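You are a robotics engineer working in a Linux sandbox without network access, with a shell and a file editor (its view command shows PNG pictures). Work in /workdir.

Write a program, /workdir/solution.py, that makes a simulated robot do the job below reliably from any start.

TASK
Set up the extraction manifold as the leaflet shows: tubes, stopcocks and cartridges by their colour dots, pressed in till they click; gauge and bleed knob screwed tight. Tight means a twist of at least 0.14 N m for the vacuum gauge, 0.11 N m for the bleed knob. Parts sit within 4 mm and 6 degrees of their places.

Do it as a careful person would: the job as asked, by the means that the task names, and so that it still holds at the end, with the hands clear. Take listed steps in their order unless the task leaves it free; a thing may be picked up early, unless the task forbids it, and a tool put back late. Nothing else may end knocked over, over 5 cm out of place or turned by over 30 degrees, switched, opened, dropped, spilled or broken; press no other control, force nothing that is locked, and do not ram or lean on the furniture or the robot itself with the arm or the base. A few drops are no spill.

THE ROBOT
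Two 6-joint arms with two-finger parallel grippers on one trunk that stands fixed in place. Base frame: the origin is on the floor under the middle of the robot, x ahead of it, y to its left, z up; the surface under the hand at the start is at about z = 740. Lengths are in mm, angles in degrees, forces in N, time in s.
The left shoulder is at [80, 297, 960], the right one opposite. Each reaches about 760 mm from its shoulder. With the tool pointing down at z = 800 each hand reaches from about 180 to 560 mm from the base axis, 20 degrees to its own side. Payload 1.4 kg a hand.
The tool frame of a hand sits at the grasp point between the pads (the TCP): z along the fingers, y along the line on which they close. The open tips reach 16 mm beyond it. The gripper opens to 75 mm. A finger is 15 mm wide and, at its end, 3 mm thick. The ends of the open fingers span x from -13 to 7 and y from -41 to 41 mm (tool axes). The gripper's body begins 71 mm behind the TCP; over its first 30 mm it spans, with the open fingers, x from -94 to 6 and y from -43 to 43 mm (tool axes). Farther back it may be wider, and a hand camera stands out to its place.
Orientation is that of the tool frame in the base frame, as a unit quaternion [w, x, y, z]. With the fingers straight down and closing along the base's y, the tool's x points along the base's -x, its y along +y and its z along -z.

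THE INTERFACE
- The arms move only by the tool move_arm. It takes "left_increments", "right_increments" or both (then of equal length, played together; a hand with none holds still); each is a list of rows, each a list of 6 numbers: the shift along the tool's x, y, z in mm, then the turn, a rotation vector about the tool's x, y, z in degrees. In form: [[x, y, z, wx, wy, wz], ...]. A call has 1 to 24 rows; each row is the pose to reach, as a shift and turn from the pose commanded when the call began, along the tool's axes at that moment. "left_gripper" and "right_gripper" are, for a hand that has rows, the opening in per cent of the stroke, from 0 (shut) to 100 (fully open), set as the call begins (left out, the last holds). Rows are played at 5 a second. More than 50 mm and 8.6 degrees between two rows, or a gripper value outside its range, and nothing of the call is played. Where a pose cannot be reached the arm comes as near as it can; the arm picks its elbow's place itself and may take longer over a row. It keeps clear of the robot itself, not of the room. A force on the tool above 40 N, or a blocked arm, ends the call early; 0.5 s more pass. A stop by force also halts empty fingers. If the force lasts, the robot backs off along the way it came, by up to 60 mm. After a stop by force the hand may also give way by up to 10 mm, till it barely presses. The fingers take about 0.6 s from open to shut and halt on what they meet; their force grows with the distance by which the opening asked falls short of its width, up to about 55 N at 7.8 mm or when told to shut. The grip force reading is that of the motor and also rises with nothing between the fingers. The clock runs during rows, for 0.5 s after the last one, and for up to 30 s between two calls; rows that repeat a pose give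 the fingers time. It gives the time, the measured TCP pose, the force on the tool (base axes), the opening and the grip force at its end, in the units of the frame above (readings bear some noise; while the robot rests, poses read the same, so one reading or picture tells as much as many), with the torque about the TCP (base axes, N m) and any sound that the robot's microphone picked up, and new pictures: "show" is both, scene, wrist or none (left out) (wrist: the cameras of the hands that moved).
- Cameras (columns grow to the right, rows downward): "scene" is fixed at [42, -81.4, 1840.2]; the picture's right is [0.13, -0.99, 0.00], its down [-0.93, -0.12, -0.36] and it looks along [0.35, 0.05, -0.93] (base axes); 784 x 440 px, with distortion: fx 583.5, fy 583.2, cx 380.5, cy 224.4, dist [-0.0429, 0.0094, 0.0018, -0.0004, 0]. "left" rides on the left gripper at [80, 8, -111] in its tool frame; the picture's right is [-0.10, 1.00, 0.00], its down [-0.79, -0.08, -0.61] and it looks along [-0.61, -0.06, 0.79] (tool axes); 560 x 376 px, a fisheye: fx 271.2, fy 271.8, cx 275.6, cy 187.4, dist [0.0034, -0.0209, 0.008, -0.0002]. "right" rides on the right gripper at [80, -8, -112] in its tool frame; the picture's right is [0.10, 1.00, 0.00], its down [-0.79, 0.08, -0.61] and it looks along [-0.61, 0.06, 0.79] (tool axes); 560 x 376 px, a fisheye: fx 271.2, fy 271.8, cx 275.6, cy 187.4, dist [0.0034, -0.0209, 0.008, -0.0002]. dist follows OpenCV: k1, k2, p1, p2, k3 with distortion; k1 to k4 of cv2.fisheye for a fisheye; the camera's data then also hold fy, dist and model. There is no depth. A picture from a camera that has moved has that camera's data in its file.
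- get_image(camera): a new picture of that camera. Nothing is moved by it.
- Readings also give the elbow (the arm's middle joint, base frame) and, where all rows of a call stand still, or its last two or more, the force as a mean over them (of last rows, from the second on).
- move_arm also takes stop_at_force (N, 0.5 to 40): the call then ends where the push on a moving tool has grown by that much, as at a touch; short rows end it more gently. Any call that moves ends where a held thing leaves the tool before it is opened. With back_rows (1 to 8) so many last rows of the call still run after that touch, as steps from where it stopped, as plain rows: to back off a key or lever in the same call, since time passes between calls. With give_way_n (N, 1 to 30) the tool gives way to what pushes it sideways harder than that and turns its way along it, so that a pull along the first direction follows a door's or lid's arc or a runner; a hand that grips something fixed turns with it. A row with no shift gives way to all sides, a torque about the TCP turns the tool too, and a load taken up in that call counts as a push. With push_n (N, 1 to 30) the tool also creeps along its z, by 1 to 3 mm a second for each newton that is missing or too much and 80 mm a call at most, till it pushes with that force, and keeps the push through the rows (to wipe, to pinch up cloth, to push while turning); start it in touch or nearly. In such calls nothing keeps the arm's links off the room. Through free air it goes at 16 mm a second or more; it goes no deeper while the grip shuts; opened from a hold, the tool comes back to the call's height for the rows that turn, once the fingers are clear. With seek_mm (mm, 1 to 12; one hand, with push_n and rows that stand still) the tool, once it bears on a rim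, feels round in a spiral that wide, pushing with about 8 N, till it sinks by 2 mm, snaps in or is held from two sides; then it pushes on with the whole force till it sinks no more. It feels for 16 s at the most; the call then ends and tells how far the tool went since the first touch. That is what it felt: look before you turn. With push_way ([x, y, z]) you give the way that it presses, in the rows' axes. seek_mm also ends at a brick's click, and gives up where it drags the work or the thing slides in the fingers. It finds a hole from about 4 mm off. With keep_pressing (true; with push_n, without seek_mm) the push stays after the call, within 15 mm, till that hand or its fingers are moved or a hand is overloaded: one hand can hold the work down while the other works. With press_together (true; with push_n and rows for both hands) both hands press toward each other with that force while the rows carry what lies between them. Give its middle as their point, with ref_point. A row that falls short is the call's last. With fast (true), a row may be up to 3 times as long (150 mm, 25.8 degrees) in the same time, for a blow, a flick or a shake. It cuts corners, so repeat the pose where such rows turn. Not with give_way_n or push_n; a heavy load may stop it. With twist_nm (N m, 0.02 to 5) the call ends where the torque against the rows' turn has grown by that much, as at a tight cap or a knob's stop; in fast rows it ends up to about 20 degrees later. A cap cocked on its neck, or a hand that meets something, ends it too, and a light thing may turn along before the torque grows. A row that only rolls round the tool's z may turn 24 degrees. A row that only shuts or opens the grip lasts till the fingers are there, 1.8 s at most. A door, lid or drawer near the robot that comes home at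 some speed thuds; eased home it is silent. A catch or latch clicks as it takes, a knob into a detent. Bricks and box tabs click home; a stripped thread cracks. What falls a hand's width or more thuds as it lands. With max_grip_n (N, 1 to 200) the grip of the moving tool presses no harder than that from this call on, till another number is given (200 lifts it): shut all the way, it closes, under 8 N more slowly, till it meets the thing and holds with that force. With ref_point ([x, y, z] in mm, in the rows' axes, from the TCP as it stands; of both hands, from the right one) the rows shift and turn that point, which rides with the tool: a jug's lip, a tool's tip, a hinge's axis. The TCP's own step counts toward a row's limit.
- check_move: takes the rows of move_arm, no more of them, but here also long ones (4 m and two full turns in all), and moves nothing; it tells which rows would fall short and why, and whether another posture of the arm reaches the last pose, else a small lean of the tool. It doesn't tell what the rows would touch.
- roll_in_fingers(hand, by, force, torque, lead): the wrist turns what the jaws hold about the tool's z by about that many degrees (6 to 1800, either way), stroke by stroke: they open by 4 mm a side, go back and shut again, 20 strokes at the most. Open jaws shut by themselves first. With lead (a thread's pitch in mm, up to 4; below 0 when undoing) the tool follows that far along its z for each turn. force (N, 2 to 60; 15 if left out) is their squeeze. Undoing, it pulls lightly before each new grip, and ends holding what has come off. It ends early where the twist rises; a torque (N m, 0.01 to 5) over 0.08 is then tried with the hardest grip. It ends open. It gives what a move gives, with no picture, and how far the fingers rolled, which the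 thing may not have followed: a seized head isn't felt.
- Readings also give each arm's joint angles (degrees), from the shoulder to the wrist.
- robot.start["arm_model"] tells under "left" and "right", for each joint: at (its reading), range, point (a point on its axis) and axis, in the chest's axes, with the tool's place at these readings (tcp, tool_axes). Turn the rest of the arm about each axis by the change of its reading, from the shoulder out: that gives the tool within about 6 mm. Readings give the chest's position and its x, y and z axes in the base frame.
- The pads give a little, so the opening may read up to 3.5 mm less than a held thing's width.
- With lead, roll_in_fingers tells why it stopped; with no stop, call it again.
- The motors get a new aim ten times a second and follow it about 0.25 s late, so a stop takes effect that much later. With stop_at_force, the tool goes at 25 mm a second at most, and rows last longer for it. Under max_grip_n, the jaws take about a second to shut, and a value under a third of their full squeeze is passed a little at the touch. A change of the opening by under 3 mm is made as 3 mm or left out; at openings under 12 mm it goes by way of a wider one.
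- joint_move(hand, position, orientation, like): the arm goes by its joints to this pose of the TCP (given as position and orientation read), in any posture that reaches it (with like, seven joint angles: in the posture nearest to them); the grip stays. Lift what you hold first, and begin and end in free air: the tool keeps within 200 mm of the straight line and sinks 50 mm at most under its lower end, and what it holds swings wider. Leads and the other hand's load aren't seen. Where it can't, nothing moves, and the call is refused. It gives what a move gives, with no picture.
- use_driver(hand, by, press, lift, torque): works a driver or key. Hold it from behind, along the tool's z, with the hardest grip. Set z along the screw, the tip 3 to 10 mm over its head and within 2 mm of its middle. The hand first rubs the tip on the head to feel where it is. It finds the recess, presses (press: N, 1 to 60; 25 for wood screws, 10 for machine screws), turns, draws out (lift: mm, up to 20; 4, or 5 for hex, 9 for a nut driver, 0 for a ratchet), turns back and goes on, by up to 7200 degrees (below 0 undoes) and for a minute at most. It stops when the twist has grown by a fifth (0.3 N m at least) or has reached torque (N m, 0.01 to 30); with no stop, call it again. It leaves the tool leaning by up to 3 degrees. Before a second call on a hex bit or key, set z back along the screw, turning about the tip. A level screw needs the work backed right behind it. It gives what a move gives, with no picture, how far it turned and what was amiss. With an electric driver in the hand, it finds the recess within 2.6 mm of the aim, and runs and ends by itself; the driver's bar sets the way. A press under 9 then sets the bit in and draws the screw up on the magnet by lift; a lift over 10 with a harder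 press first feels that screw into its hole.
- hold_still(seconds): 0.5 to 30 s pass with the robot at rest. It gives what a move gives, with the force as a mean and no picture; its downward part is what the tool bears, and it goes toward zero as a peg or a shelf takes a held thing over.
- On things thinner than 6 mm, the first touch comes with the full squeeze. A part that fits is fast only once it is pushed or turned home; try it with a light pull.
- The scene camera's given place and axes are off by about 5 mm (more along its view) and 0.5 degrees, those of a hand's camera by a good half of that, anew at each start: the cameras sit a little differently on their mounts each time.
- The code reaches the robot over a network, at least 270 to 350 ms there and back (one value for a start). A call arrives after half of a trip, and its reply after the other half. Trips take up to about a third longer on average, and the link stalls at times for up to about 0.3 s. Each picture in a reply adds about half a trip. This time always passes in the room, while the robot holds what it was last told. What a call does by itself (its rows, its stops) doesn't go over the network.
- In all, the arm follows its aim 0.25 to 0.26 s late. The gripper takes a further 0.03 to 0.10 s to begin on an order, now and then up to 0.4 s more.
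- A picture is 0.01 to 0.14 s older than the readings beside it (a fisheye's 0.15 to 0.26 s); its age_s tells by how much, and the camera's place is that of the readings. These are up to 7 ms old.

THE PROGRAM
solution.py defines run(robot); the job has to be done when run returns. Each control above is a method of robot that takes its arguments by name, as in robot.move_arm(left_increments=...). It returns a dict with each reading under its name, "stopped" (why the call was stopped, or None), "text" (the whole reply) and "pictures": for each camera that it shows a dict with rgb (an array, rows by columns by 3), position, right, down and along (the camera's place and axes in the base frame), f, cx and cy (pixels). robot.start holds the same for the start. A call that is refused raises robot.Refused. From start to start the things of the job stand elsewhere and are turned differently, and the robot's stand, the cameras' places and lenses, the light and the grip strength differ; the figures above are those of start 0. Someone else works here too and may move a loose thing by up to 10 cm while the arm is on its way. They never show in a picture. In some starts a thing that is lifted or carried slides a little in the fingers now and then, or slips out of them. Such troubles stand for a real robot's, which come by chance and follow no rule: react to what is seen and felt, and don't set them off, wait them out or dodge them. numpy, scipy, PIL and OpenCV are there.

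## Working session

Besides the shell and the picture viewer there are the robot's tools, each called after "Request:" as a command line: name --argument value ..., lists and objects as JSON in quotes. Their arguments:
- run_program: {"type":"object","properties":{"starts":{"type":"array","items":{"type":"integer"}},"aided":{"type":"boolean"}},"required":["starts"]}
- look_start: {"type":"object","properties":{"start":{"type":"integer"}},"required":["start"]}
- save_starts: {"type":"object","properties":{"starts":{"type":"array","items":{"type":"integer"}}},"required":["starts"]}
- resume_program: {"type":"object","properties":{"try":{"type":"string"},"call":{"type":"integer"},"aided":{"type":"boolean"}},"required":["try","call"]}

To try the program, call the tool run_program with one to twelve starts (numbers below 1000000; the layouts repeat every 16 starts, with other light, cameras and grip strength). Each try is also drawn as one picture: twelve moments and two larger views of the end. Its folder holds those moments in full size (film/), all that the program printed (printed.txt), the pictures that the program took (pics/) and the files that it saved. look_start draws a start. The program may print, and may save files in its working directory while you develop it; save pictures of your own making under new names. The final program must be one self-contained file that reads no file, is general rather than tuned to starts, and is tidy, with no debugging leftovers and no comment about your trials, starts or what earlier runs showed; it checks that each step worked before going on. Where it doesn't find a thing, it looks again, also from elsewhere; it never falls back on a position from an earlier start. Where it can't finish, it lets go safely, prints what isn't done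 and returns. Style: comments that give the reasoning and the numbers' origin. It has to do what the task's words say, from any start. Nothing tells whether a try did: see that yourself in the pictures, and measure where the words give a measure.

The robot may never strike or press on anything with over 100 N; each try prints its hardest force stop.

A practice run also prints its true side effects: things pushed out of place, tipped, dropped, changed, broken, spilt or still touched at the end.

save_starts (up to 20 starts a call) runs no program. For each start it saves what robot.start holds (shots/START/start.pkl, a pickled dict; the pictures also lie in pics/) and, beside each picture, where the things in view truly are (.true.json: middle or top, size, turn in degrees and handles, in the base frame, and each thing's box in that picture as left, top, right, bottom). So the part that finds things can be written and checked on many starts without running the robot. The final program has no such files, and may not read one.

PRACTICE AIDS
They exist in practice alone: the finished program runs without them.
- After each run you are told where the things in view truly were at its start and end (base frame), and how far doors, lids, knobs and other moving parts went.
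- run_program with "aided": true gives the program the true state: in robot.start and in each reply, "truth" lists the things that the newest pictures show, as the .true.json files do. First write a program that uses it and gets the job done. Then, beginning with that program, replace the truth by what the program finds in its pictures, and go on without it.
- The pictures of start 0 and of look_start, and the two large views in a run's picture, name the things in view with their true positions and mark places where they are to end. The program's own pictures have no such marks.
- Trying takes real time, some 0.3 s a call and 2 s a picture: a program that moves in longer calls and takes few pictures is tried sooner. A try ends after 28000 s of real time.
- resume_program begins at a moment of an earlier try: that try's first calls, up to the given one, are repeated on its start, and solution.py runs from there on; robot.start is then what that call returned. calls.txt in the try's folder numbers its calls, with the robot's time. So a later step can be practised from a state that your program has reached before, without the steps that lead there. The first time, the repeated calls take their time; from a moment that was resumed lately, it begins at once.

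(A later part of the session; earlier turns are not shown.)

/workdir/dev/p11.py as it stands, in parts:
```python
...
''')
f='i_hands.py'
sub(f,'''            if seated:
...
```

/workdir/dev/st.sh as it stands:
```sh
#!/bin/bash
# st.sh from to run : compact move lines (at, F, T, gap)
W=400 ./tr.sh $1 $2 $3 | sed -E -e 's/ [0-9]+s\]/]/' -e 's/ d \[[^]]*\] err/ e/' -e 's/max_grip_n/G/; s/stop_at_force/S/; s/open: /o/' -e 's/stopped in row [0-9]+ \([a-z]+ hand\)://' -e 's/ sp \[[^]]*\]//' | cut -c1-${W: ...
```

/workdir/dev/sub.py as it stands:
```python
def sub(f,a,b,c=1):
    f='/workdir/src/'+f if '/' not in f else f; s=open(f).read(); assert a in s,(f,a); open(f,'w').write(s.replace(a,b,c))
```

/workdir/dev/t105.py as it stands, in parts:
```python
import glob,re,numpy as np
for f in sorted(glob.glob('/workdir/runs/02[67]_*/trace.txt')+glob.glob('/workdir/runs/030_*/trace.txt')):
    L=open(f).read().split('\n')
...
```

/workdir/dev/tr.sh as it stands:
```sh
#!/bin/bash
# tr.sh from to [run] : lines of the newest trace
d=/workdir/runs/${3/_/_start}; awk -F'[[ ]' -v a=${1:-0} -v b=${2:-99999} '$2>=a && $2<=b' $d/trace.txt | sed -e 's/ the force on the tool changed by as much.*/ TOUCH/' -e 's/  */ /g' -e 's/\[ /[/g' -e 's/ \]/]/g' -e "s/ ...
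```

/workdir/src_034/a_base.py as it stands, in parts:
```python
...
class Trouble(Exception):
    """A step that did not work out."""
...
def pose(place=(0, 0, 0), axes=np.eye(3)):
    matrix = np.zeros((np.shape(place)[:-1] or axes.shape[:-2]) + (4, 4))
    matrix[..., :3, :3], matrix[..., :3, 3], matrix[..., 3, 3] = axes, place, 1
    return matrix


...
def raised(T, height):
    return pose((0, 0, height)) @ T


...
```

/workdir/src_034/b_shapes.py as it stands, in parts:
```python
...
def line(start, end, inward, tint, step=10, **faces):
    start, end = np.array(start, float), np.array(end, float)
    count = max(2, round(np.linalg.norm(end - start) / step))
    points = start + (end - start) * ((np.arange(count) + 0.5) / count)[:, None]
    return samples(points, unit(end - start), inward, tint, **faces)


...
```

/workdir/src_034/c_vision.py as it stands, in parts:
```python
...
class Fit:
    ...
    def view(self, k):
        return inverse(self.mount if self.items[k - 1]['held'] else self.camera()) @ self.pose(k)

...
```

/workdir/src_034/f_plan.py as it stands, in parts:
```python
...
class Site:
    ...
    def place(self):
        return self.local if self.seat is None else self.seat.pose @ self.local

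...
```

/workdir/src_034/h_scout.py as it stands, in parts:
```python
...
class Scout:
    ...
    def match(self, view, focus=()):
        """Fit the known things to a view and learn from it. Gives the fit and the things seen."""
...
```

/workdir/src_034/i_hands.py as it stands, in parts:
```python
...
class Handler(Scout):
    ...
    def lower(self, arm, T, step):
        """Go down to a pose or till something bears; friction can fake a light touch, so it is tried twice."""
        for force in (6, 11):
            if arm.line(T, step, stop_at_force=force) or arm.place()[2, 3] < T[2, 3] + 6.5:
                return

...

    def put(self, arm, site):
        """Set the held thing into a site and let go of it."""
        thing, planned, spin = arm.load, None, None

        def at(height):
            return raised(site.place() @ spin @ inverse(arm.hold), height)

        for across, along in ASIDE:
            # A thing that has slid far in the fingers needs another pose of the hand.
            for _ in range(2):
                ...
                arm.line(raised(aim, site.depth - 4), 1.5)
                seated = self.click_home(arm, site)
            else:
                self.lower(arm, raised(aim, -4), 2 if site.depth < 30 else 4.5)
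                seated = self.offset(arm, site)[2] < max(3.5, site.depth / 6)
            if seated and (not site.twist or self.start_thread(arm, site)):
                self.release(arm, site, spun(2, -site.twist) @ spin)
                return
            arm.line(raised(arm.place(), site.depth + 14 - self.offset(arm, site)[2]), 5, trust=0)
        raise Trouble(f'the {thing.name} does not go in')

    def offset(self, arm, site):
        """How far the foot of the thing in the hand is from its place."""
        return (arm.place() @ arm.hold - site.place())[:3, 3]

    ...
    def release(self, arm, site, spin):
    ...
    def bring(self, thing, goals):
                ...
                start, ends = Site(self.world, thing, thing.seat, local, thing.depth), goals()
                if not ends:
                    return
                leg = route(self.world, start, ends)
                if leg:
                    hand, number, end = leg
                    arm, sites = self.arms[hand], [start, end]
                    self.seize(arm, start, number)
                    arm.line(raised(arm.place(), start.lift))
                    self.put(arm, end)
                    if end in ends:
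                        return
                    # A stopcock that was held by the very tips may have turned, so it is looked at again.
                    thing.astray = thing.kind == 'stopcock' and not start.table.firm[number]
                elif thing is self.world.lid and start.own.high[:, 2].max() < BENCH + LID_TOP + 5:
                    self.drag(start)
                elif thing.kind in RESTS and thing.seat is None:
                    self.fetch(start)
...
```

```bash
cd /workdir; cat src/f_plan.py
```

```text
# ---------------------------------------------------------------- planning grips

# Round parts: the width between the pads, the width to open for, and places to hold them: the
# height in the part, how far beyond the TCP it lies (the tips end at 16), and a cost.
ROUND_GRIPS = {'tube': (16, 16, ((90, 7, 0), (93, 9, 1), (70, 5, 2), (88, 11, 3), (50, 11, 4), (75, 13, 6))),
               'cartridge': (15.6, 21, ((45, 6, 0), (36, 8, 1), (70, 4, 4), (45, 11, 3), (58, 11, 4), (25, 11, 4),
                                        (45, 13, 6), (68, 13, 7))),
               'stopcock': (12, 12, ((29, 7, 0), (31, 11, 3), (32, 13, 6), (31, 14.5, 8), (31, 16, 11))),
               'plug': (11.4, 11.4, ((20, 9, 0), (21, 12, 3), (17, 14, 6), (17, 16, 9))),
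               'gauge': (42, 42, ((30, 4, 0), (30, 9, 1), (37, 4, 2), (34, 11, 3))),
               'knob': (26, 26, ((22, 8, 0), (25, 9, 1), (22, 11, 2), (18, 11, 3)))}
# The fingers open by twice the hand's usual miss on each side, at the least.
SLACK = 3.0
# Costs rank plans by their risk: an easy carry has about 7, and a stop on the way adds this much.
STOPOVER = 12.0


@functools.cache
def grips(kind):
    """All grips on a kind of thing, each with the tool's pose in the thing's frame.

    Grips that end in the same hold share their key: those that differ by a spin of a round thing,
    and those that are tilted against the lid's bar, which squares itself to the pads.
    """
    if kind == 'rack':
        rows = [(azimuth, lean, 0, 0, 97, 4, width, width + 8, 8 * (width > 6) + abs(lean - 15) / 30)
                for azimuth, width in ((90, 6), (270, 6), (0, 30), (180, 30)) for lean in range(-60, 76, 5)]
    elif kind == 'lid':
        rows = [(azimuth, lean, tilt, x, 32 + tip_drop(lean, 9) + 0.28 * abs(tilt), 9, 24, 34 - abs(tilt) / 2.5,
                 (x / 12) ** 2 + abs(lean) / 15 + abs(tilt))
                for azimuth in (0, 180) for lean in range(-20, 56, 5) for x in (0, -12, 12, -24, 24) for tilt in (0, -7, 7, -14, 14)]
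    else:
        width, span, places = ROUND_GRIPS[kind]
        # A stopcock has ten flats, and may turn in the fingers unless two of them meet the pads.
        rows = [(azimuth, lean, tilt, 0, height, beyond, width, span + abs(tilt) / 3,
                 cost + min(abs(lean - 20) / 15, 4) + abs(tilt) / 4)
                for lean in range(-180, 180, 5) for height, beyond, cost in places
                for tilt in (range(-30, 31, 10) if kind in VALVE_HOLES and abs(lean) < 75
                             else (0, -13, 13) if kind in ('tube', 'cartridge') and beyond > 12 else [0])
                for azimuth in range(0, 360, 36 if kind == 'stopcock' else 10)]
    azimuth, lean, tilt, x, height, beyond, width, span, cost = np.array(rows, float).T
    axes = turn(2, azimuth) @ turn(0, tilt) @ turn(1, 180 - lean)
    key = np.arange(len(rows)) // (36 if kind in SPINNING else 5 if kind == 'lid' else 1)
    return SimpleNamespace(frame=pose(np.column_stack([x, 0 * x, height]), axes) @ pose(np.outer(-beyond, EZ)),
                           lean=lean, tilt=tilt, height=height, firm=beyond <= 12, width=width, span=span, cost=cost, key=key)


def tip_drop(lean, beyond):
    """How far the tips' lowest corner is under a point on the tool's axis."""
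    return 7.5 * abs(np.sin(np.radians(lean))) + (16 - beyond) * np.cos(np.radians(lean))


def clearance(hand, joints, gap, solids, load=None, within=25.0):
    """How far the arm, and the balls of its load in the tool's frame, are from the solids."""
    frames = links(hand, joints)
    parts = [(frames[6], part) for part in (*hand_balls(hand, round(gap)), load) if part is not None]
    for T, part in parts + [(frames[k], part) for k, part in ARM_BALLS.items()]:
        gaps = solids.distance(apply(T, part[:, :3]), max(within, 0) + part[:, 3].max() + 1)
        within = min(within, (gaps - part[:, 3]).min())
    return within


def rough_clearance(hand, poses, gaps, solids):
    """The same for many tool poses at once, from the hand's corners alone."""
    corners = [(7.5, 2.7, 16), (-7, 2.7, 16), (7.5, 13, -24), (-39, 13, -24), (-23, 6.5, -4), (-58, 26, -47), (7.5, 26, -47)]
    fixed = [(x, y, z, 3) for x in (-94, -44, 6) for y in (-43, 0, 43) for z in (-62, -92) if x == -94 or y and z == -62]
    fixed = np.array(fixed + [(-OFFSET, 0, -180, 38), (84, -8 * SIDE[hand], -117, 26)])
    fingers = corners + np.outer(gaps / 2, EY)[:, None]
    points = np.concatenate([fingers, fingers * (1, -1, 1), np.tile(fixed[:, :3], (len(poses), 1, 1))], 1)
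    points = points @ poses[:, :3, :3].transpose(0, 2, 1) + poses[:, None, :3, 3]
    radii = np.r_[np.zeros(2 * len(corners)), fixed[:, 3]]
    return np.min([(solids.distance(points[:, some].reshape(-1, 3), 8 + radii[some].max()).reshape(len(poses), -1)
                    - radii[some]).min(1) for some in (radii < 5, radii > 5)], 0).clip(max=8)


def strain(joints):
    """A cost for postures near the joints' ends; the last 8 degrees may be needed to make up for the arm's error."""
    twisted, left = np.abs(joints[..., 5]) + np.abs(joints[..., 4] - 90), leeway(joints)
    return (4 * np.maximum(0, 1 - left / 20) ** 2 + np.maximum(0, 8 - left)).sum(-1) + twisted / 60


def tightness(room):
    return 20 / (np.maximum(room, -1.9) + 2)


class Site:
    """A pose in which a thing is taken or put, and the grips that a hand can use there.

    The pose is given in the frame of the seat, if there is one; the thing sits `depth` deep in it.
    """

    def __init__(self, world, thing, seat, local, depth=0.0):
        self.thing, self.seat, self.local, self.depth = thing, seat, local, depth
        self.at, self.lift = self.place(), max(depth + 15, 30)
        self.others, self.own = world.obstacles([thing]), Solids(thing.solids(self.at))
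        self.table, self.bad_luck, self.guesses, self.checked = grips(thing.kind), world.bad_luck, {}, {}
        self.usable = self.table.firm | (seat is not world.lid)
        # A valve part is turned by so much before it is let go of, so the hand needs room for that.
        self.twist = 20 * (seat is world.tank and thing.kind in VALVE_HOLES)
        if thing is world.lid and self.at[2, 2] > 0.997:
            self.usable = self.table.tilt == 0

    def place(self):
        return self.local if self.seat is None else self.seat.pose @ self.local

    def hover(self, frame):
        """The height over a grip from which the tips are well above the thing."""
        return max(self.lift, self.own.high[:, 2].max() + 14 - apply(self.at @ frame, (0, 0, 16))[2])

    def awkward(self, poses):
        return 8 * np.abs(poses[..., 2, 1]) + self.bad_luck(poses)

    def guess(self, hand):
        """A hopeful cost of each grip, from the joints and the hand's corners."""
        if hand not in self.guesses:
            _, slope, rise = (self.at[2, :3] @ self.table.frame[:, :3, :3]).T
            some = np.flatnonzero((rise < -0.25) & (np.abs(slope) < 0.52) & self.usable)
            poses = self.at @ self.table.frame[some]
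            low, high = posture(hand, poses), posture(hand, raised(poses, self.lift))
            able = np.minimum(leeway(low), leeway(high)).min(1) > 3
            some, costs = some[able], np.full(len(slope), np.inf)
            if len(some):
                room = rough_clearance(hand, poses[able], self.table.span[some] + 2 * SLACK, self.others)
                costs[some] = (np.where(room > 0.8, tightness(room), np.inf) + strain(low[able]) + strain(high[able]) / 2
                               + self.awkward(poses[able]) + self.table.cost[some] / 2)
            costs = costs.reshape(self.table.key[-1] + 1, -1)
            self.guesses[hand] = np.maximum(costs, np.roll(costs, self.twist // 10, 1))
        return self.guesses[hand]

    def cost(self, hand, frame, gap, least=0.8):
        """The cost of the open hand's way straight down to a grip; endless if it has less room than asked."""
        heights = [height for height in (0, 8, 18, 30, 50, 75, 100) if height < self.hover(frame) - 4]
        way = posture(hand, pose(np.outer(heights + [self.hover(frame)], EZ)) @ self.at @ frame)
        room = 8.0 if leeway(way).min() > 1.5 + least else -np.inf
        for joints in way:
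            if room < least or clearance(hand, joints, gap, self.own, within=2) < least:
                return np.inf
            room = clearance(hand, joints, gap, self.others, within=room)
        cost = tightness(room) + strain(way[0]) + strain(way[-1]) / 2 + self.awkward(self.at @ frame)
        if self.seat is None:
            eye = apply(links(hand, way[-1])[6], camera_place(hand))
            cost += 3 * screened((self.own.low.min(0) + self.own.high.max(0))[None] / 2, eye, self.others, -2, 25)[0]
        return cost if room >= least else np.inf

    def best(self, hand, key):
        """The cost and number of the best grip with this key."""
        if (hand, key) not in self.checked:
            guesses, best = self.guess(hand)[key], (np.inf, 0)
            for k in np.argsort(guesses)[:8]:
                if guesses[k] < best[0] - 0.5:
                    number = key * len(guesses) + k
                    cost = self.cost(hand, self.table.frame[number], self.table.span[number] + 2 * SLACK)
                    best = min(best, (cost + self.table.cost[number] / 2, number))
            self.checked[hand, key] = best
        return self.checked[hand, key]

    def opening(self, hand, frame, span):
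        """As wide as the fingers can open here without coming much nearer to anything."""
        narrow = self.cost(hand, frame, span + 2 * SLACK, -1.5)
        wider = [span + 2 * slack for slack in (8, 6, 4.5)]
        return next((gap for gap in wider if self.cost(hand, frame, gap, -1.5) < narrow + 0.7), span + 2 * SLACK)

    def spin_for(self, hand, hold, span):
        """The cost and the spin of the best way to put the thing here as it now lies in the hand."""
        spins = spun(2, np.arange(0, 360 if self.thing.kind in SPINNING else 1, 5.0))
        poses = self.at @ spins @ inverse(hold)
        joints, gap, best = posture(hand, poses), span + 2 * SLACK, (np.inf, 0)
        guesses = (tightness(rough_clearance(hand, poses, np.full(len(poses), gap), self.others)) + 1.5 * strain(joints)
                   + self.awkward(poses) + np.where(leeway(joints).min(1) > 0, 0, np.inf))
        guesses = np.maximum(guesses, np.roll(guesses, self.twist // 5))
        for k in np.argsort(guesses):
            if guesses[k] < best[0] - 0.3:
                best = min(best, (max(self.cost(hand, spins[j] @ inverse(hold), gap, -1.5) for j in {k, k - self.twist // 5}), k))
        return best[0], spins[best[1]]


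def transfer(start, end):
    """The best way to carry a thing from one site to another in one grip: cost, hand, grip's number."""
    guesses = np.array([start.guess(hand).min(1) + end.guess(hand).min(1) for hand in HANDS])
    best = np.inf, HANDS[0], 0
    for count, cell in enumerate(np.argsort(guesses, axis=None)[:120]):
        # The longer the search has gone on, the more a grip must promise to be worth a check.
        if guesses.flat[cell] >= best[0] - count / 8:
            break
        hand, key = HANDS[cell // guesses.shape[1]], cell % guesses.shape[1]
        cost, number = start.best(hand, key)
        if cost < best[0]:
            best = min(best, (cost + end.best(hand, key)[0], hand, number))
    return best


def rough_grip(site):
    """Any pinch at all of a small thing that no proper grip reaches: hand, tool's pose in the thing, opening."""
    solids, ranked = site.thing.solids(site.at), []
    azimuth, lean, tilt, aside, beyond = np.array(list(itertools.product(
        range(0, 360, 10), range(-45, 76, 8), range(-40, 41, 10), (0, -4, 4), (5, 9, 13))), float).T
    axes, middle = turn(2, azimuth) @ turn(0, tilt) @ turn(1, 180 - lean), solids[0][0][:3, 3]
    reach = axes[:, :, 1] @ (skin(solids)[:, :3] - middle).T
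    gaps = np.minimum(np.ptp(reach, axis=1) + 2 * SLACK, STROKE)
    poses = pose(middle) @ pose(axes=axes) @ pose(np.column_stack([aside, (reach.min(1) + reach.max(1)) / 2, -beyond]))
    # Closing pads turn a thing square to themselves, unless they meet it nearly end on.
    costs = 12 * (axes[:, :, 1] @ site.at[:3, 2]) ** 2 + np.abs(aside) + beyond ** 2 / 20 + site.awkward(poses)
    for hand in HANDS:
        joints = posture(hand, poses)
        some = np.flatnonzero(np.minimum(leeway(joints), leeway(posture(hand, raised(poses, site.lift)))).min(1) > 2)
        room = rough_clearance(hand, poses[some], gaps[some], site.others) if len(some) else np.zeros(0)
        ranked += [(cost, hand, k) for cost, k, free in zip(costs[some] + tightness(room) + strain(joints[some]), some, room) if free > 0]
    for _, hand, k in sorted(ranked)[:1500]:
        if np.isfinite(site.cost(hand, inverse(site.at) @ poses[k], gaps[k], 0)):
            return hand, inverse(site.at) @ poses[k], gaps[k]
    raise Impasse(f'no hand gets at the {site.thing.name}')


def best_stroke(site):
    """The grip from which a hand turns a valve part farthest: hand, tool's pose in the part, angle."""
    table, ranked = site.table, []
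    usable = (table.lean % 10 == 0) & (np.abs(table.lean - 15) < 50) & (table.tilt == 0)
    for hand, key in itertools.product(HANDS, np.unique(table.key[usable & np.isin(table.height, (25, 30))])):
        costs, frames = site.guess(hand)[key].copy(), table.frame[table.key == key]
        gap = table.span[table.key == key][0] + 2 * SLACK
        for k in np.flatnonzero(np.isfinite(costs)):
            if clearance(hand, posture(hand, site.at @ frames[k]), gap, site.others, within=5) < 3.5:
                costs[k] = np.inf
        for k in np.flatnonzero(np.isfinite(costs)):
            worst = np.maximum.accumulate(costs[k - np.arange(15)])
            # Gripping and letting go take as long as turning by 60 degrees and back.
            merits = 100 * np.arange(15) / (np.arange(15) + 6) - 1.5 * worst - 20 * frames[k][2, 0] ** 2
            ranked.append((merits.max(), hand, frames[k], gap, 10 * merits.argmax()))
    for _, hand, frame_, gap, angle in sorted(ranked, key=lambda entry: -entry[0]):
        if angle >= 20 and np.isfinite([site.cost(hand, spun(2, -a) @ frame_, gap) for a in (0, angle)]).all():
            return hand, frame_, angle
    raise Trouble(f'no hand can turn the {site.thing.name}')


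# ---------------------------------------------------------------- planning ways

# All joints but the first, with the hand drawn in and high over everything on the bench.
TUCKED = (5, 100, 55, 90, 0)


def cheapest_chain(costs, true_cost, rounds):
    """The cheapest chain from node 0 to node 1. The costs are hopes: only promising legs are checked."""
    checked = set()
    for _ in range(rounds):
        before = dijkstra(costs, indices=1, return_predecessors=True)[1]
        if before[0] < 0:
            break
        chain = [0]
        while chain[-1] != 1:
            chain.append(before[chain[-1]])
        fresh = [leg for leg in zip(chain, chain[1:]) if leg not in checked]
        if not fresh:
            return chain
        for leg in fresh:
            checked.add(leg)
            costs[leg] = costs[leg[::-1]] = true_cost(*leg)
            if np.isinf(costs[leg]):
                break
    return None


def bench_room(world, thing):
    """A function that tells how far points of the bench are from other things and from its edges."""
    cells = np.stack(np.meshgrid(np.arange(*AREA[0], 4.0), np.arange(*AREA[1], 4.0), BENCH, indexing='ij'), -1)[:, :, 0]
    solids = Solids([s for t in world.placed([thing]) for s in t.solids()])
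    room = np.min([solids.distance(cells.reshape(-1, 3) + height * EZ, 70) for height in (5, 25)], 0)
    # The bench is known to reach a little beyond where things stood on it.
    inside = np.minimum(cells[..., :2] - world.borders[0], world.borders[1] - cells[..., :2]).min(-1)
    room = np.minimum(room.reshape(cells.shape[:2]), np.minimum(inside + 40, cells[..., 0] - 195))

    def lookup(points):
        index = np.clip(np.rint((points[..., :2] - cells[0, 0, :2]) / 4).astype(int), 0, np.array(room.shape) - 1)
        return room[index[..., 0], index[..., 1]]

    return lookup


def footprint(thing, at):
    points = skin(thing.solids(at))[:, :2]
    return points[np.unique(np.rint(points / 12), axis=0, return_index=True)[1]]


def free_holes(world, thing):
    """Sites in the holes of the tray, and for a tube of the rack, in which nothing else stands."""
    rows = {'tube': ('tube', 'cartridge'), 'cartridge': ('tube', 'cartridge'), 'stopcock': ('stopcock',), 'plug': ('stopcock',)}
    holes = [(world.tray, (x, *TRAY_ROWS[row][:2]), TRAY_TOP) for row in rows.get(thing.kind, ())
             for x in TRAY_X[:5 + (row == 'stopcock')]]
    holes += [(world.rack, (x, 0, 4), RACK_TOP) for x in PORTS.values() if thing.kind == 'tube']
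    taken = np.array([t.pose[:3, 3] for t in world.placed([thing])])
    return [Site(world, thing, seat, spun(2, angle, place), rim - place[2]) for seat, place, rim in holes
            if np.linalg.norm(taken - apply(seat.pose, place), axis=1).min() > 10
            for angle in ([0] if thing.kind in SPINNING else range(0, 360, 90))]


def free_spots(world, thing):
    """Sites on the open bench: handy for the one arm, for the other, for both, and near the thing."""
    room, sites = bench_room(world, thing), []
    spots = np.stack(np.meshgrid(np.arange(220, 600, 15.0), np.arange(-600, 600, 15.0), BENCH), -1).reshape(-1, 3)
    awkward = [np.abs(np.linalg.norm((spots - shoulder(hand))[:, :2], axis=1) - 360) for hand in HANDS]
    wishes = awkward + [2 * np.maximum(*awkward), np.minimum(*awkward) + np.linalg.norm(spots - thing.pose[:3, 3], axis=1)]
    for rest in RESTS.get(thing.kind, [pose()])[:2]:
        for angle in [0] if thing.kind in SPINNING and rest[2, 2] > 0.9 else range(0, 360, 30):
            free = room(spots[:, None, :2] + footprint(thing, spun(2, angle) @ rest)).min(1)
            for k in {np.argmin(wish + np.abs(spots[:, 1]) / 10 + 3000 / np.maximum(free, 0.1)) for wish in wishes}:
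                if free[k] > 12:
                    sites.append(Site(world, thing, None, spun(2, angle, spots[k]) @ rest))
    return sites


def route(world, start, goals):
    """The first leg of the best chain of carries to one of the goals: hand, grip's number, site."""
    legs = {}

    def true_cost(a, b):
        if b != 1 and (a, b) not in legs:
            legs[a, b] = transfer(sites[a], sites[b])
        return 1 if b == 1 else legs[a, b][0] + STOPOVER

    # Node 1 stands for all goals. Stopovers are only looked at if no single carry is good enough.
    for stopovers in (False, True):
        sites = [start, start] + goals
        if stopovers:
            sites += free_holes(world, start.thing) + (free_spots(world, start.thing) if start.seat is None else [])
        guesses = np.array([np.concatenate([site.guess(hand).min(1) for hand in HANDS]) for site in sites])
        costs = np.array([(guesses + row).min(1) for row in guesses]) + STOPOVER
        costs[1] = costs[:, 1] = [1 if site in goals else np.inf for site in sites]
        chain = cheapest_chain(costs, true_cost, 40)
        if chain and (stopovers or legs[0, chain[1]][0] < STOPOVER + 10):
            return *legs[0, chain[1]][1:], sites[chain[1]]
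    return None


def drag_grips():
    """Ways to pull the lid along the bench: the tool's pose in the lid, whether it hooks, a cost."""
    for azimuth, x, lean, tilt in itertools.product((0, 180), (0, -45, 45, -95, 95), range(-20, 51, 10), (0, -12, 12, -22, 22)):
        axes = turn(2, azimuth) @ turn(0, tilt) @ turn(1, 180 - lean)
        place = x, 0, 31.5 + tip_drop(lean, 9) + 0.28 * abs(tilt)
        yield pose(place, axes) @ pose((0, 0, -9)), False, abs(x) / 30 + abs(lean) / 15 + abs(tilt) / 2
    # Open fingers hook behind the bar with the corners on the camera's side, which reaches farthest.
    for azimuth, x, lean in itertools.product((90, -90), (0, -20, 20), range(0, 56, 5)):
        corner = x, np.sign(azimuth) * (17 + 9 * np.tan(np.radians(lean))), 33
        yield tool_pose(corner, azimuth, lean) @ pose((-7.5, 0, -16)), True, 1 + abs(x) / 10 + (lean / 16) ** 2


def best_drag(world, site):
    """A straight pull that brings the lid nearest to easy reach: hand, tool's pose in it, hook, shift."""
    room, foot = bench_room(world, site.thing), footprint(site.thing, site.at)
    least = min(10, room(foot).min() - 3)
    grid = np.stack(np.meshgrid(*[np.arange(-30, 31)] * 2, 0, indexing='ij'), -1)[:, :, 0]
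    shifts = 10 * grid @ site.at[:3, :3].T
    free = room(shifts[:, :, None, :2] + foot).min(2) > least
    radius = np.min([np.linalg.norm((site.at[:3, 3] + shifts - shoulder(hand))[..., :2], axis=2) for hand in HANDS], 0)
    # What is left to do from each place; a place that only leads on to a good one counts as good too.
    left = np.where(free, np.maximum(radius - 420, 0), np.inf)
    for size in [(1, 3), (3, 1)] * 40:
        left = np.where(free, np.minimum(left, minimum_filter(left, size) + 2), np.inf)
    rays = np.arange(1, 26)[:, None] * spokes(24)[:, None]
    cells = tuple(np.rint(rays[..., k] + 30).astype(int) for k in (0, 1))
    shifts, gains, ranked = 10 * rays @ site.at[:3, :3].T, left[30, 30] - left[cells], []
    for hand, (frame_, hook, cost) in itertools.product(HANDS, drag_grips()):
        gap = 60 if hook else 32
        if leeway(posture(hand, site.at @ frame_)).min() > 3 and np.isfinite(site.cost(hand, frame_, gap, 0.5)):
            joints = posture(hand, pose(shifts) @ site.at @ frame_)
            able = free[cells] & (leeway(joints).min(2) > 3)
            if hook:
                able &= unit(rays) @ unit(frame_[:3, 0] * (1, 1, 0)) > 0.95
            # A pull that misses the lid's middle tends to turn it.
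            lever = np.abs(np.cross(frame_[:3, 3], unit(rays))[..., 2])
            merits = np.where(np.logical_and.accumulate(able, 1), gains, -np.inf)
            for ray, k in enumerate(merits.argmax(1)):
                if merits[ray, k] > 3:
                    ranked.append((merits[ray, k] - 5 * cost - lever[ray, k] / 3, hand, frame_, hook, gap, shifts[ray, k]))
    for _, hand, frame_, hook, gap, shift in sorted(ranked, key=lambda entry: -entry[0]):
        way = posture(hand, pose(np.outer(np.linspace(0, 1, 12), shift)) @ site.at @ frame_)
        if all(clearance(hand, joints, gap, site.others, within=4) > 3 for joints in way):
            return hand, frame_, hook, shift
    return None


def sweep(hand, start, end):
    """About how far the hand's outermost points go, and how far it turns, between two postures."""
    tools = [links(hand, start + (end - start) * share)[6] for share in np.linspace(0, 1, 5)]
    corners = np.array([apply(T, [(0, 0, 16), (100, 0, -120), (-90, 0, -70)]) for T in tools])
    return (4 * np.linalg.norm(np.diff(corners, axis=0), axis=2).max(),
            4 * max(apart(A, B)[1] for A, B in zip(tools, tools[1:])))


def harm_of_a_fall(world, thing, hold):
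    """A function of tool poses: how bad it is if the thing falls there. Worst is high up or over the tank."""
    large = [t for t in world.placed([world.leaflet]) if t.kind not in RESTS or t.seat]
    T, half, _ = block((-118, 118), (-45, 45), (0, TANK_RIM))
    solids = Solids(FURNITURE[:2] + [s for t in large for s in t.solids()] + [(world.tank.pose @ T, half, 0)])
    cells = np.moveaxis(np.mgrid[0:1000:8, -1000:1000:8], 0, -1)
    heights = maximum_filter(solids.top(cells) - BENCH, 7 if thing.kind in RESTS else 3)
    own = Solids(thing.solids(pose()))
    corners = apply(hold, list(itertools.product(*zip(own.low.min(0), own.high.max(0)))))

    def harm(poses):
        points = corners @ np.swapaxes(poses[..., :3, :3], -1, -2) + poses[..., None, :3, 3]
        index = np.clip(np.rint((points[..., :2] - cells[0, 0]) / 8).astype(int), 0, np.array(heights.shape) - 1)
        return 1.5 * ((points[..., 2].min(-1) - BENCH) / 100) ** 2 + heights[index[..., 0], index[..., 1]].max(-1) / 25

    return harm


def find_way(hand, start, end, gap, solids, opening=None, load=None, harm=None):
    """Postures that lead from one to the other in straight joint moves, clear of the solids.

    The shortest chain through a few postures above both ends is tried; a leg that comes too near
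    to something is struck out. The margin shrinks toward the ends, to what they have themselves.
    The fingers take their new opening as the last leg begins. A load goes low over the open bench
    where it can, as a person would carry glassware.
    """
    def room(joints, gaps):
        return min(clearance(hand, joints, some, solids, load, 50) for some in gaps)

    def spare(joints, gaps):
        place = links(hand, joints)[6][:3, 3]
        return room(joints, gaps) - min(margin, *[own - 1 + growth * np.linalg.norm(place - T[:3, 3]) for T, own in ends])

    def true_cost(a, b):
        length, share = sweep(hand, vias[a], vias[b])[0] + 1, 0.0
        while share < 1:
            gaps = [gap] if b != 1 or opening is None else [opening] + [gap] * bool(share * length < 60)
            free = spare(vias[a] + (vias[b] - vias[a]) * share, gaps)
            if free < 0:
                return np.inf
            share += max(free, 5) / length
        return costs[a, b]

    ends = [(links(hand, joints)[6], room(joints, [some])) for joints, some in ((start, gap), (end, opening or gap))]
    high, low = [np.r_[joints[0], TUCKED] for joints in (start, end)], []
    for (T, _), height, back in itertools.product(ends, (35, 70, 120, 180, 250), (0, 0.6, 1.5)):
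        inward = unit((shoulder(hand) - T[:3, 3]) * (1, 1, 0))
        high.append(posture(hand, pose(height * (EZ + back * inward)) @ T))
    lowest, highest = sorted(T[2, 3] + 15 for T, _ in ends)
    for share, level, radius in itertools.product((0, 0.5, 1), (lowest, highest + 10), (80, 170)) if harm else ():
        T = links(hand, start + (end - start) * share)[6]
        low += list(posture(hand, pose(radius * spokes(8, share) + (level - T[2, 3]) * EZ) @ T))
    random = np.random.default_rng(0)
    for nodes, margin, growth, extra in [(high + low, 22, 0.12, 0)] * bool(low) + [(high, 22, 0.12, 0), (high, 12, 0.12, 1), (high, 5, 0.02, 2)]:
        vias = np.vstack([nodes] + [nodes + random.normal(0, (6, 6, 6, 15, 15, 25), np.shape(nodes)) for _ in range(extra)])
        vias = np.vstack([start, end] + [via for via in np.clip(vias, LIMITS[:, 0] + 4, LIMITS[:, 1] - 4) if spare(via, [gap]) > 0])
        costs = np.linalg.norm((vias[:, None] - vias) * (8, 8, 7, 4, 3, 2), axis=2) + 30
        if harm:
            poses = links(hand, np.moveaxis(np.linspace(vias[:, None], vias[None], 9), -1, 0))[6]
            harms = harm(poses)
            costs += 100 + (np.linalg.norm(np.diff(poses[..., :3, 3], axis=0), axis=-1) * (harms[1:] + harms[:-1]) / 2).sum(0)
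        chain = cheapest_chain(costs, true_cost, 400)
        if chain:
            return vias[chain]
    raise Trouble('there is no free way for the arm')
```

```bash
cd /workdir/runs; for f in $(grep -lE ">> seize .*@rack" 02[3-9]_*/trace.txt 03*/trace.txt); do awk -v F=$f '/>> seize .*@rack/{on=1;name=$0} on&&/max_grip_n/{g=$0; getline; l=$0; on=0; print F, name; print "   " g; print "   " l}' $f; done | sed -e 's/  */ /g' -e 's/\[ /[/g' -e 's/ [0-9]*s\]/]/' -e 's/ d \[[^]]*\]//' -e 's/ at \[[^]]*\]//' -e "s/{.*//" -e 's/\/trace.txt//' | paste - - - | cut -c1-230
```

```text
023_start3 [323] >> seize purple tube@rack[-54. 0. 4.] right lean20 tilt0 h90	 [332] r 1 err [0.2 0.9 1.3] 0.4 F [-1. -1.3 -0.1] T [2 0 -1] gap 14.3 	 [333] r 9 err [0.8 -1.1 0.8] 0.2 F [-2.9 -1.8 -1.4] T [-2 -1 -1] gap 14.3 
024_start3 [268] >> seize purple tube@rack[-54. 0. 4.] right lean20 tilt0 h90	 [277] r 1 err [-1.8 0.3 1.6] 0.1 F [-1.5 -0.4 -0.5] T [-1 -3 1] gap 13.9 	 [278] r 9 err [1.4 0.8 -0.9] 0.3 F [-3. -2.4 -1.3] T [0 -1 4] gap 13.9 
024_start36 [280] >> seize blue tube@rack[-54. -0. 4.] right lean35 tilt0 h93	 [289] r 1 err [0.5 0.5 0. ] 0.3 F [-0.7 0.3 0.1] T [-1 4 3] gap 15.1 	 [290] r 9 err [0.7 0.2 -1.2] 0.1 F [-2.2 -1.9 -0.3] T [-2 -3 -1] gap 15.0 
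024_start43 [287] >> seize blue tube@rack[-54. 0. 4.] right lean45 tilt0 h93	 [296] r 1 err [-1. -0.2 0.5] 0.3 F [0.9 0.1 0.3] T [0 2 0] gap 15.0 	 [297] r 9 err [0.1 -0.2 -2.8] 0.1 F [-0.3 0.1 -0.7] T [1 -3 -3] gap 15.0 
026_start52 [300] >> seize blue tube@rack[-54. 0. 4.] right lean35 tilt0 h93	 [309] r 1 err [0.4 -0.1 -1. ] 0.3 F [-0.3 -0.9 1.4] T [-2 4 -4] gap 14.4 	 [310] r 9 err [1.4 -0.7 0.7] 0.1 F [-1.7 0. 0.5] T [-1 -2 -5] gap 14.4 
026_start56 [329] >> seize green tube@rack[-54. -0. 4.] right lean20 tilt0 h93	 [338] r 1 err [-0.3 -0.1 -0.8] 0.3 F [1.2 -0.5 1.1] T [-5 3 2] gap 14.3 	 [339] r 9 err [0. 0.1 -1.7] 0.3 F [-2.6 -0.7 -2.2] T [8 -1 0] gap 13.9 
027_start68 [270] >> seize blue tube@rack[-54. 0. 4.] right lean35 tilt0 h90	 [279] r 1 err [-2.3 0.1 -1.5] 0.3 F [-0.9 -0.6 -0.2] T [1 -1 -2] gap 15.2 	 [280] r 9 err [1.4 0.9 -1.3] 0.2 F [-1.8 0.1 -0.7] T [0 -3 0] gap 14.9 
027_start72 [377] >> seize green tube@rack[-54. 0. 4.] right lean20 tilt0 h93	 [386] r 1 err [0.4 0.3 -0.8] 0.2 F [1. -0.1 1.9] T [-1 2 0] gap 14.3 	 [387] r 9 err [-0. 0.3 1.1] 0.2 F [-2. -0.1 -1.2] T [-3 -2 1] gap 14.3 
027_start75 [291] >> seize blue tube@rack[-54. 0. 4.] right lean50 tilt0 h93	 [300] r 1 err [0.3 -0.2 -0.2] 0.2 F [1.3 0.3 1.1] T [-2 5 3] gap 14.8 	 [301] r 9 err [-0.3 -0.2 -2.1] 0.0 F [0.4 0.4 -0.6] T [2 -3 2] gap 14.8 
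030_start83 [402] >> seize purple tube@rack[-54. -0. 4.] right lean20 tilt0 h90	 [411] r 1 err [0.5 -0.8 1.4] 0.4 F [-1.6 -1.4 0.5] T [-1 -2 -5] gap 14.1 	 [412] r 9 err [0.2 1.2 -0.7] 0.2 F [-3.8 -2. -0.6] T [3 -4 -2] gap 14.1 
030_start88 [431] >> seize green tube@rack[-54. -0. 4.] right lean20 tilt0 h93	 [440] r 1 err [0.8 0.7 1.4] 0.2 F [-0.2 -0.1 0.6] T [1 3 1] gap 14.0 	 [441] r 9 err [-2.2 -0.9 -3.2] 0.6 F [-1.8 -1.1 -5.3] T [-2 -7 -1] gap 14.0 
034_start100 [300] >> seize blue tube@rack[-54. 0. 4.] right lean35 tilt0 h90	 [309] r 1 err [-0.1 -0. -0.4] 0.3 F [0.7 0.3 3.7] T [-5 3 1] gap 15.0 	 [310] r 9 err [-0.2 0.7 -1. ] 0.2 F [-1.8 -1.2 -0.9] T [2 -3 -1] gap 15.0 
034_start104 [326] >> seize green tube@rack[-54. 0. 4.] right lean20 tilt0 h93	 [335] r 1 err [1.5 -0.5 -1. ] 0.3 F [1.7 0.8 2.6] T [1 2 0] gap 14.1 	 [336] r 9 err [0.4 0.8 0.9] 0.3 F [-2.7 -1.5 -1.9] T [-2 -5 -3] gap 14.1 
034_start99 [367] >> seize purple tube@rack[-54. 0. 4.] right lean20 tilt0 h90	 [376] r 1 err [0.6 0.9 2.9] 0.1 F [1.6 0.5 4. ] T [-1 5 -1] gap 15.0 	 [377] r 9 err [-0.6 -0.1 -1. ] 0.2 F [-2.9 -0.6 -2.8] T [8 -1 0] gap 15.0 
```

```bash
cd /workdir/dev; W=170 ./st.sh 339 346 026_56; echo; W=170 ./st.sh 441 448 030_88; echo;  W=170 ./st.sh 336 342 034_104; ls /workdir/runs/034_start99/s0*.pkl | head -20 | xargs -n1 basename | tr '\n' ' '
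```

```text
[339] r 9 e [0. 0.1 -1.7] 0.3 at [530.7 -117.1 925.] F [-2.6 -0.7 -2.2] T [8 -1 0] gap 13.9 
[339] >> put green tube@rack[-18. 0. 4.]
[340] r 16 e [0.8 -0.4 0.6] 0.3 at [540.5 -153. 947.9] F [-2.1 -0.4 0.3] T [1 -2 -5] gap 14.3 
[341] r 3 e [-0.7 -0.7 -0.9] 0.3 at [530.8 -155.4 926.8] F [2.7 1.2 0.1] T [-2 -2 -1] gap 14.3 
[342] look r d [0.3 -0.1 -0. -0.1 -0.1 -0.2] rack:83/80 tank:81/99 tray:61/81 leaflet:43/96 HELD [-1.4 0.1 -0.6 0. -0.8 0.] 14 0.54
[343] r 2 e [1.6 0.3 2.9] 0.5 at [533.7 -152.5 928.1] F [2.9 1. 0.8] T [-1 4 1] gap 14.3 
[344] look r d [0.3 -0. 0. 0. 0. -0.] rack:87/84 tank:77/97 tray:81/82 leaflet:43/93 HELD [-1.4 0. -0.6 0.2 -1. 0.] 14 0.54
[345] r 4 e [-0.9 -0.3 -1.2] 0.5 at [531.3 -152.8 917.6] F [2.1 0.5 -0.5] T [0 2 3] gap 14.3 {S: 8}
[346] r 1 e [0.3 -1.4 0.8] 0.3 at [532.1 -152.9 917.] F [4.3 0.9 0.9] T [-1 -1 3] gap 14.3 {S: 8}
[346] offset [0.4 -0.5 59.8]

[441] r 9 e [-2.2 -0.9 -3.2] 0.6 at [531.8 -114.8 925.8] F [-1.8 -1.1 -5.3] T [-2 -7 -1] gap 14.0 
[441] >> put green tube@rack[-18. 0. 4.]
[442] r 14 e [1.1 1.2 -0.2] 0.4 at [534.6 -149.9 928.9] F [1.7 1.1 0.] T [-4 -1 1] gap 14.0 
[443] look r d [0.6 -0.2 0.2 -0. -0.1 -0.1] tray:156/78 rack:93/89 tank:79/99 HELD [-0.1 0.1 -0.1 -0. -0.2 0.] 24 0.89
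[444] r 1 e [0.8 -0.5 1.9] 0.3 at [533.1 -150.2 928.3] F [-2.8 0.3 -1.] T [4 -2 -3] gap 14.0 
[445] look r d [-0.4 0. -0.1 -0. -0. -0.] tray:158/81 rack:94/90 tank:77/99 HELD [-0.1 0.1 -0. -0. -0.2 0.] 25 0.93
[446] r 5 e [-2.3 -0.4 -2.4] 0.6 at [530.1 -150.4 917.5] F [1. 1.3 -0.2] T [1 -1 2] gap 14.0 {S: 8}
[447] r 2 e [1.1 0.5 1.6] 0.3 at [533.4 -149.5 918.9] F [-4.6 -1.8 -1.1] T [2 -1 -1] gap 14.0 {S: 8}
[447] offset [1.5 0.8 60.6]
[448] r 2 e [-1. -0.4 -1.6] 0.1 at [531.3 -150.4 915.2] F [1.7 0.2 0.9] T [0 2 -2] gap 14.0 {S: 8}
[448] offset [-1.1 -0.5 56.9]

[336] r 9 e [0.4 0.8 0.9] 0.3 at [533.7 -117.6 927.1] F [-2.7 -1.5 -1.9] T [-2 -5 -3] gap 14.1 
[336] >> put green tube@rack[-18. 0. 4.]
[337] r 15 e [0.9 0.1 0.8] 0.3 at [532.6 -153.1 928.9] F [-2.1 -0.8 -0.4] T [-1 -1 -5] gap 14.1 
[338] look r d [-0.7 0.1 0.2 -0. 0. -0.1] rack:95/90 tray:139/86 tank:73/95 leaflet:19/66 HELD [0.6 0.2 0.4 0.7 0.5 -0.] 20 0.8
[339] r 2 e [-1.6 -0.2 -2.3] 0.6 at [529.5 -154.3 922.5] F [2.2 0.8 -0.1] T [0 -2 -3] gap 14.1 
[340] look r d [0.1 0.1 0.2 0. 0. -0.] rack:89/84 tray:130/86 tank:76/99 HELD [0.7 0.1 0.3 0.4 0.5 0.] 20 0.8
[341] r 3 e [-0.1 -1.3 0.9] 0.2 at [530.9 -155.5 919.1] F [-2.8 0.5 -1.3] T [-3 -3 0] gap 14.1 {S: 8}
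[342] r 2 e [-0.6 -0.7 -1.5] 0.4 at [530.3 -154.9 914.2] F [1.7 -0.1 0.3] T [0 -1 0] gap 14.1 {S: 8}
[342] offset [0.2 -0.6 57.4]
s0089.pkl s0162.pkl s0198.pkl s0222.pkl s0269.pkl s0343.pkl 
```

```bash
cd /workdir/dev; grep -n "passed its limit" ../runs/034_start99/trace.txt | sed -e 's/  */ /g' -e 's/\[ /[/g' | cut -c1-150 | head -12; W=170 ./st.sh 497 520 034_99
```

```text
534:[380 1597s] r 4 d [2. 1.3 -0.4] err [-1.7 4.8 42.8] 3.9 at [513.2 -166.6 965.9] F [-3.5 -0.2 10.5] T [-4 18 0] gap 14.5 stopped in row 4 (right ha
537:[381 1602s] r 4 d [0.6 1.2 0.3] err [-0.8 4.9 43.1] 4.3 at [514.1 -166.2 966.2] F [-2.6 0.3 7.7] T [3 -6 -1] gap 14.5 stopped in row 4 (right hand
542:[384 1615s] r 5 d [-3.7 9.6 -21.3] err [-3.6 -14.4 43. ] 3.7 at [510.3 -77.8 966.5] F [-4.6 -2.1 5.6] T [24 -24 -6] gap 14.5 stopped in row 5 (rig
761:[549 2159s] l 8 d [2.4 -2.6 7.6] err [1.6 2.8 20.6] 0.8 at [300.5 -15.8 784.9] F [0.9 0.3 14.7] T [-60 0 -6] gap 15.0 {'stop_at_force': 8} stopped
775:[558 2185s] l 9 d [3.3 -3.9 7.6] err [-1.7 4.7 20.5] 0.7 at [299.9 -16. 784.9] F [-1.7 1.8 16.2] T [-90 -47 -7] gap 15.0 {'stop_at_force': 8} stop
789:[567 2208s] l 7 d [3.1 -3.3 7.6] err [1.2 -1.8 20.6] 0.5 at [300.4 -16.7 784.8] F [0.6 1.7 15.2] T [-53 1 -2] gap 15.0 {'stop_at_force': 8} stoppe
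803:[576 2234s] l 9 d [3. -3.2 7.5] err [-2.1 5.2 20.6] 0.5 at [300.1 -16.8 784.9] F [0.3 0.8 17.7] T [-76 -4 -1] gap 15.0 {'stop_at_force': 8} stoppe
817:[585 2260s] l 7 d [2.2 -3. 8. ] err [1.1 -3.2 20.7] 0.2 at [299.6 -16.7 784.8] F [0.3 1.1 13.8] T [-49 -7 -4] gap 15.0 {'stop_at_force': 8} stoppe
861:[612 2333s] l 4 d [0.7 0. 1.8] err [-1.2 -1.1 13.1] 0.3 at [299.2 41.3 783.8] F [-1.1 -1.1 18.8] T [-50 -50 -3] gap 15.0 stopped in row 4 (left ha
877:[623 2360s] l 8 d [1.1 -2.2 5.2] err [-0.8 -0.8 20.8] 0.3 at [299.1 43. 785. ] F [-0.8 0.5 15.6] T [-49 -27 -3] gap 15.0 {'stop_at_force': 8} stop
887:[629 2376s] l 4 d [0.1 -0.9 1.1] err [-1.2 0.3 14.2] 0.4 at [299.3 42.7 785. ] F [-0.5 0.1 15.7] T [-48 -22 -7] gap 15.0 stopped in row 4 (left ha
903:[640 2410s] l 9 d [2.4 -3.8 6.4] err [1.4 1.7 22. ] 0.6 at [300.1 42.9 786.2] F [-0.1 1.9 16.5] T [-85 -17 -5] gap 15.0 {'stop_at_force': 8} stopp
[497] l 4 e [-1.3 3. -3.8] 0.8 at [218.7 28.2 810.2] F [0.9 -1.2 -2.9] T [6 12 -2] gap 15.2 
[497] >> put purple tube@bench[350. -103.3 748.]
[498] l 16 e [-1.4 3.6 0.6] 1.0 at [301.1 -17.5 789.6] F [0.3 -1.2 -0.6] T [1 3 2] gap 15.0 
[499] look l d [0.1 -0.1 0.9 0.1 0.1 0.] tray:49/96 tank:31/89 leaflet:12/100 HELD [-0.2 -0. -3.6 -0.2 3.8 0.] 17 0.68
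[500] l 3 e [-0.7 0.8 -1.] 0.6 at [299.7 -16.6 787.7] F [-0.7 0.3 -1.1] T [13 7 -3] gap 15.0 
[501] look l d [-0. -0. -0.1 0. 0. 0.] tank:16/94 tray:49/94 leaflet:14/93 HELD [-0.1 -0. -0.1 -0.2 0.2 0.] 18 0.72
[502] l 5 e [0.1 -1.1 9.] 0.3 at [301.3 -17.8 779.7] F [-2.1 2.5 12.5] T [-39 -28 0] gap 15.0 
[503] look l d [-0.5 0.2 -1.2 -0.1 -0. 0.1] tray:46/96 leaflet:16/100 HELD [-0.3 -0. -0.1 -0. -0.3 0.] 18 0.69
[504] l 9 e [0.8 0.2 18.3] 0.6 at [301. -17.4 782.5] F [0.4 0.3 0.7] T [4 1 -1] gap 15.0 {S: 8}  TOUCH
[505] l 11 e [0.6 -0.4 20.9] 0.6 at [300.8 -18.1 782.5] F [-0.1 -0.9 2.7] T [-5 -3 -1] gap 15.0 {S: 8}  TOUCH
[505] offset [0.9 -0.6 24.6]
[506] l 11 e [0.4 -0.4 21.2] 0.3 at [300.5 -18.2 782.5] F [-1.4 1.7 0.2] T [1 1 -1] gap 15.0 {S: 8}  TOUCH
[506] offset [0.5 -0.7 23.7]
[507] l 11 e [-0.4 -0.8 21.8] 0.2 at [300.5 -18.1 782.6] F [0. -0.4 0.4] T [1 0 -1] gap 15.0 {S: 8}  TOUCH
[507] offset [0.5 -0.5 23.8]
[508] l 14 e [-1. -1.4 27.9] 0.1 at [300.5 -18.3 782.7] F [0.7 -1.3 2.7] T [-10 -3 0] gap 15.0 {S: 6}  TOUCH
[509] l 14 e [-0.2 -0.5 27.6] 0.3 at [300.2 -18.2 782.3] F [0.4 -0.6 2.5] T [-3 -9 -2] gap 15.0 {S: 11}  TOUCH
[509] offset [0.2 -0.7 23.7]
[509] offset [0.2 -0.7 23.7]
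[510] l 2 e [0.2 1.7 7.1] 0.3 at [299.7 -17.1 779.7] F [-3.4 2.4 15.7] T [-39 -34 8] gap 15.0 
[511] l 3 e [-1.4 0.4 6.7] 0.4 at [299.4 -16.8 777.6] F [-3.9 2.7 27.1] T [-69 -63 11] gap 15.0 
[512] look l d [-0.4 0.8 -1.9 -0.1 -0. 0.] tray:40/83 leaflet:12/75 HELD [-0.2 0.1 -0.1 -0.2 -0.6 -0.] 19 0.7
[513] l 8 e [0.1 0.6 17.8] 0.4 at [300.4 -17. 782.1] F [-0.8 0.2 15.3] T [-50 -52 1] gap 15.0 {S: 8}  TOUCH
[514] l 11 e [0.6 0.5 21.9] 0.5 at [300.5 -17.4 783.7] F [-0.2 1.4 1.5] T [1 2 5] gap 15.0 {S: 8}  TOUCH
[514] offset [0.8 0.3 25.]
[515] l 12 e [0.1 1.3 23.] 0.4 at [300.1 -16.7 784.3] F [-0.9 1.2 -0.4] T [3 -2 -2] gap 15.0 {S: 8}  TOUCH
[515] offset [0.2 1. 25.2]
[516] l 12 e [0.7 1.6 23.5] 0.6 at [300.2 -16.7 784.3] F [0.4 -0.4 0.7] T [-2 0 -1] gap 15.0 {S: 8}  TOUCH
[516] offset [0.5 1.1 25.4]
[517] l 15 e [0.6 1.4 29.5] 0.5 at [300.3 -16.9 784.2] F [0. -0.4 -0.3] T [2 1 0] gap 15.0 {S: 6}  TOUCH
[518] l 15 e [0.7 1.6 29.4] 0.5 at [300.2 -16.8 784.1] F [-0.5 -1. 1.2] T [-3 -1 0] gap 15.0 {S: 11}  TOUCH
[518] offset [0.3 0.9 25.]
[518] offset [0.3 0.9 25.]
[519] l 3 e [-0.3 0.6 8.2] 0.1 at [299.9 -16.4 781.2] F [-1.9 1.9 20.5] T [-52 -42 16] gap 15.0 
[520] l 3 e [-2.2 3.5 5.4] 1.0 at [298. -14.2 776.5] F [-3.2 1.7 29.1] T [-69 -67 16] gap 15.0 
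```

```bash
cd /workdir/dev; cat > e3.py <<'EOF'
from sub import sub
sub('i_hands.py','''    def put(self, arm, site):
        """Set the held thing into a site and let go of it."""''','''    def lift(self, arm, site):
        """Lift the held thing out of its site. A tube can jam in the light rack, which has to be seen to stay."""
        low, rack = arm.place(), self.world.rack
        for _ in range(3):
            arm.line(raised(low, site.lift))
            if site.seat is not rack or rack in self.match(arm.view())[1]:
                return
            self.lower(arm, low, 4.5)
        self.release(arm, site, pose())
        raise Trouble(f'the {site.thing.name} jams in the rack')

    def put(self, arm, site):
        """Set the held thing into a site and let go of it."""''')
sub('i_hands.py','''                    arm.line(raised(arm.place(), start.lift))
''','''                    self.lift(arm, start)
''')
sub('i_hands.py','''            arm.line(raised(arm.place(), site.depth + 14 - self.offset(arm, site)[2]), 5, trust=0)
''','''            rise = site.depth + 14 - self.offset(arm, site)[2]
            if rise < 2:
                raise Trouble(f'something is in the way of the {thing.name}')
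            arm.line(raised(arm.place(), rise), 5, trust=0)
''')
EOF
python e3.py; cat x11.py | head -40; cat x14.py
```

```text
# recovery drill: the program itself opens the fingers in mid-carry, once for each of a few parts
MAXT=30; MAXS=4500
DROP={}; RNG=[None]
_sw=Arm.swing
def swing(self,end,**o):
    t=self.load
    if t in DROP:
        start=posture(self.hand,self.place()); d=np.linalg.norm((links(self.hand,end)[6]-self.place())[:3,3])
        if DROP[t]<d:
            share=DROP.pop(t)/d; _sw(self,start+(end-start)*share)
            say('DRILL drop',t.name,(self.place()@self.hold)[:3,3]); self.load=None
            self.follow([links(self.hand,start+(end-start)*min(1,share+k*6/d))[6] for k in (1,2,3)],opening=self.gap+8)
            self.load=t; self.grip(0)
        else: DROP[t]-=d
    return _sw(self,end,**o)
Arm.swing=swing
_rl=Scout.relocate
def relocate(self,thing,*a):
    try: return _rl(self,thing,*a)
    finally:
        key={'plug':'stopper'}.get(thing.kind,thing.kind)
        say('TRUTH',[{k:v for k,v in t.items() if k not in('box','handles')} for n,t in LOG.truth.items() if key in n and (thing.colour or '') in n and 'stand' not in n],'believed',apply(thing.pose,thing.edges[:,POINT].mean(0)))
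Scout.relocate=relocate
def body(job):
    w=job.world; rng=np.random.default_rng(int(abs(w.tank.pose[0,3]))); 
    def drill(t):
        DROP[t]=rng.uniform(.1,1.05)*np.linalg.norm(apply(w.tank.pose,(PORTS[t.colour or 'grey'],0,160))-t.pose[:3,3]); return t
    def once(step,t):
        try: step(t)
        except Trouble as e: job.reasons[t]=e
        if t.kind in RESTS: print(t.name,t.done,job.reasons.get(t,''),'(no drop)'*(t in DROP),end='; ')
    c=COLOURS[rng.integers(3)]; by=lambda k:[t for t in w.parts[k] if t.colour==c][0]
    once(lambda t: job.fit_into_tank(t,TANK_FLOOR),w.rack)
    once(job.fit_tube,drill(by('tube')))
    once(lambda t: job.fit_into_tank(t,LID_HEIGHT),w.lid)
    once(job.fit_on_lid,drill(by('stopcock')))
    once(job.fit_on_lid,drill(w.plug))
    once(job.fit_on_lid,drill(by('cartridge')))
Job.finish=lambda s:None
MAXT=8; MAXS=2500
def body(job): job.attempt(job.fit_valve,[job.world.gauge,job.world.knob]); print([(t.done,job.reasons.get(t)) for t in (job.world.gauge,job.world.knob)])
Job.finish=lambda s:None
```

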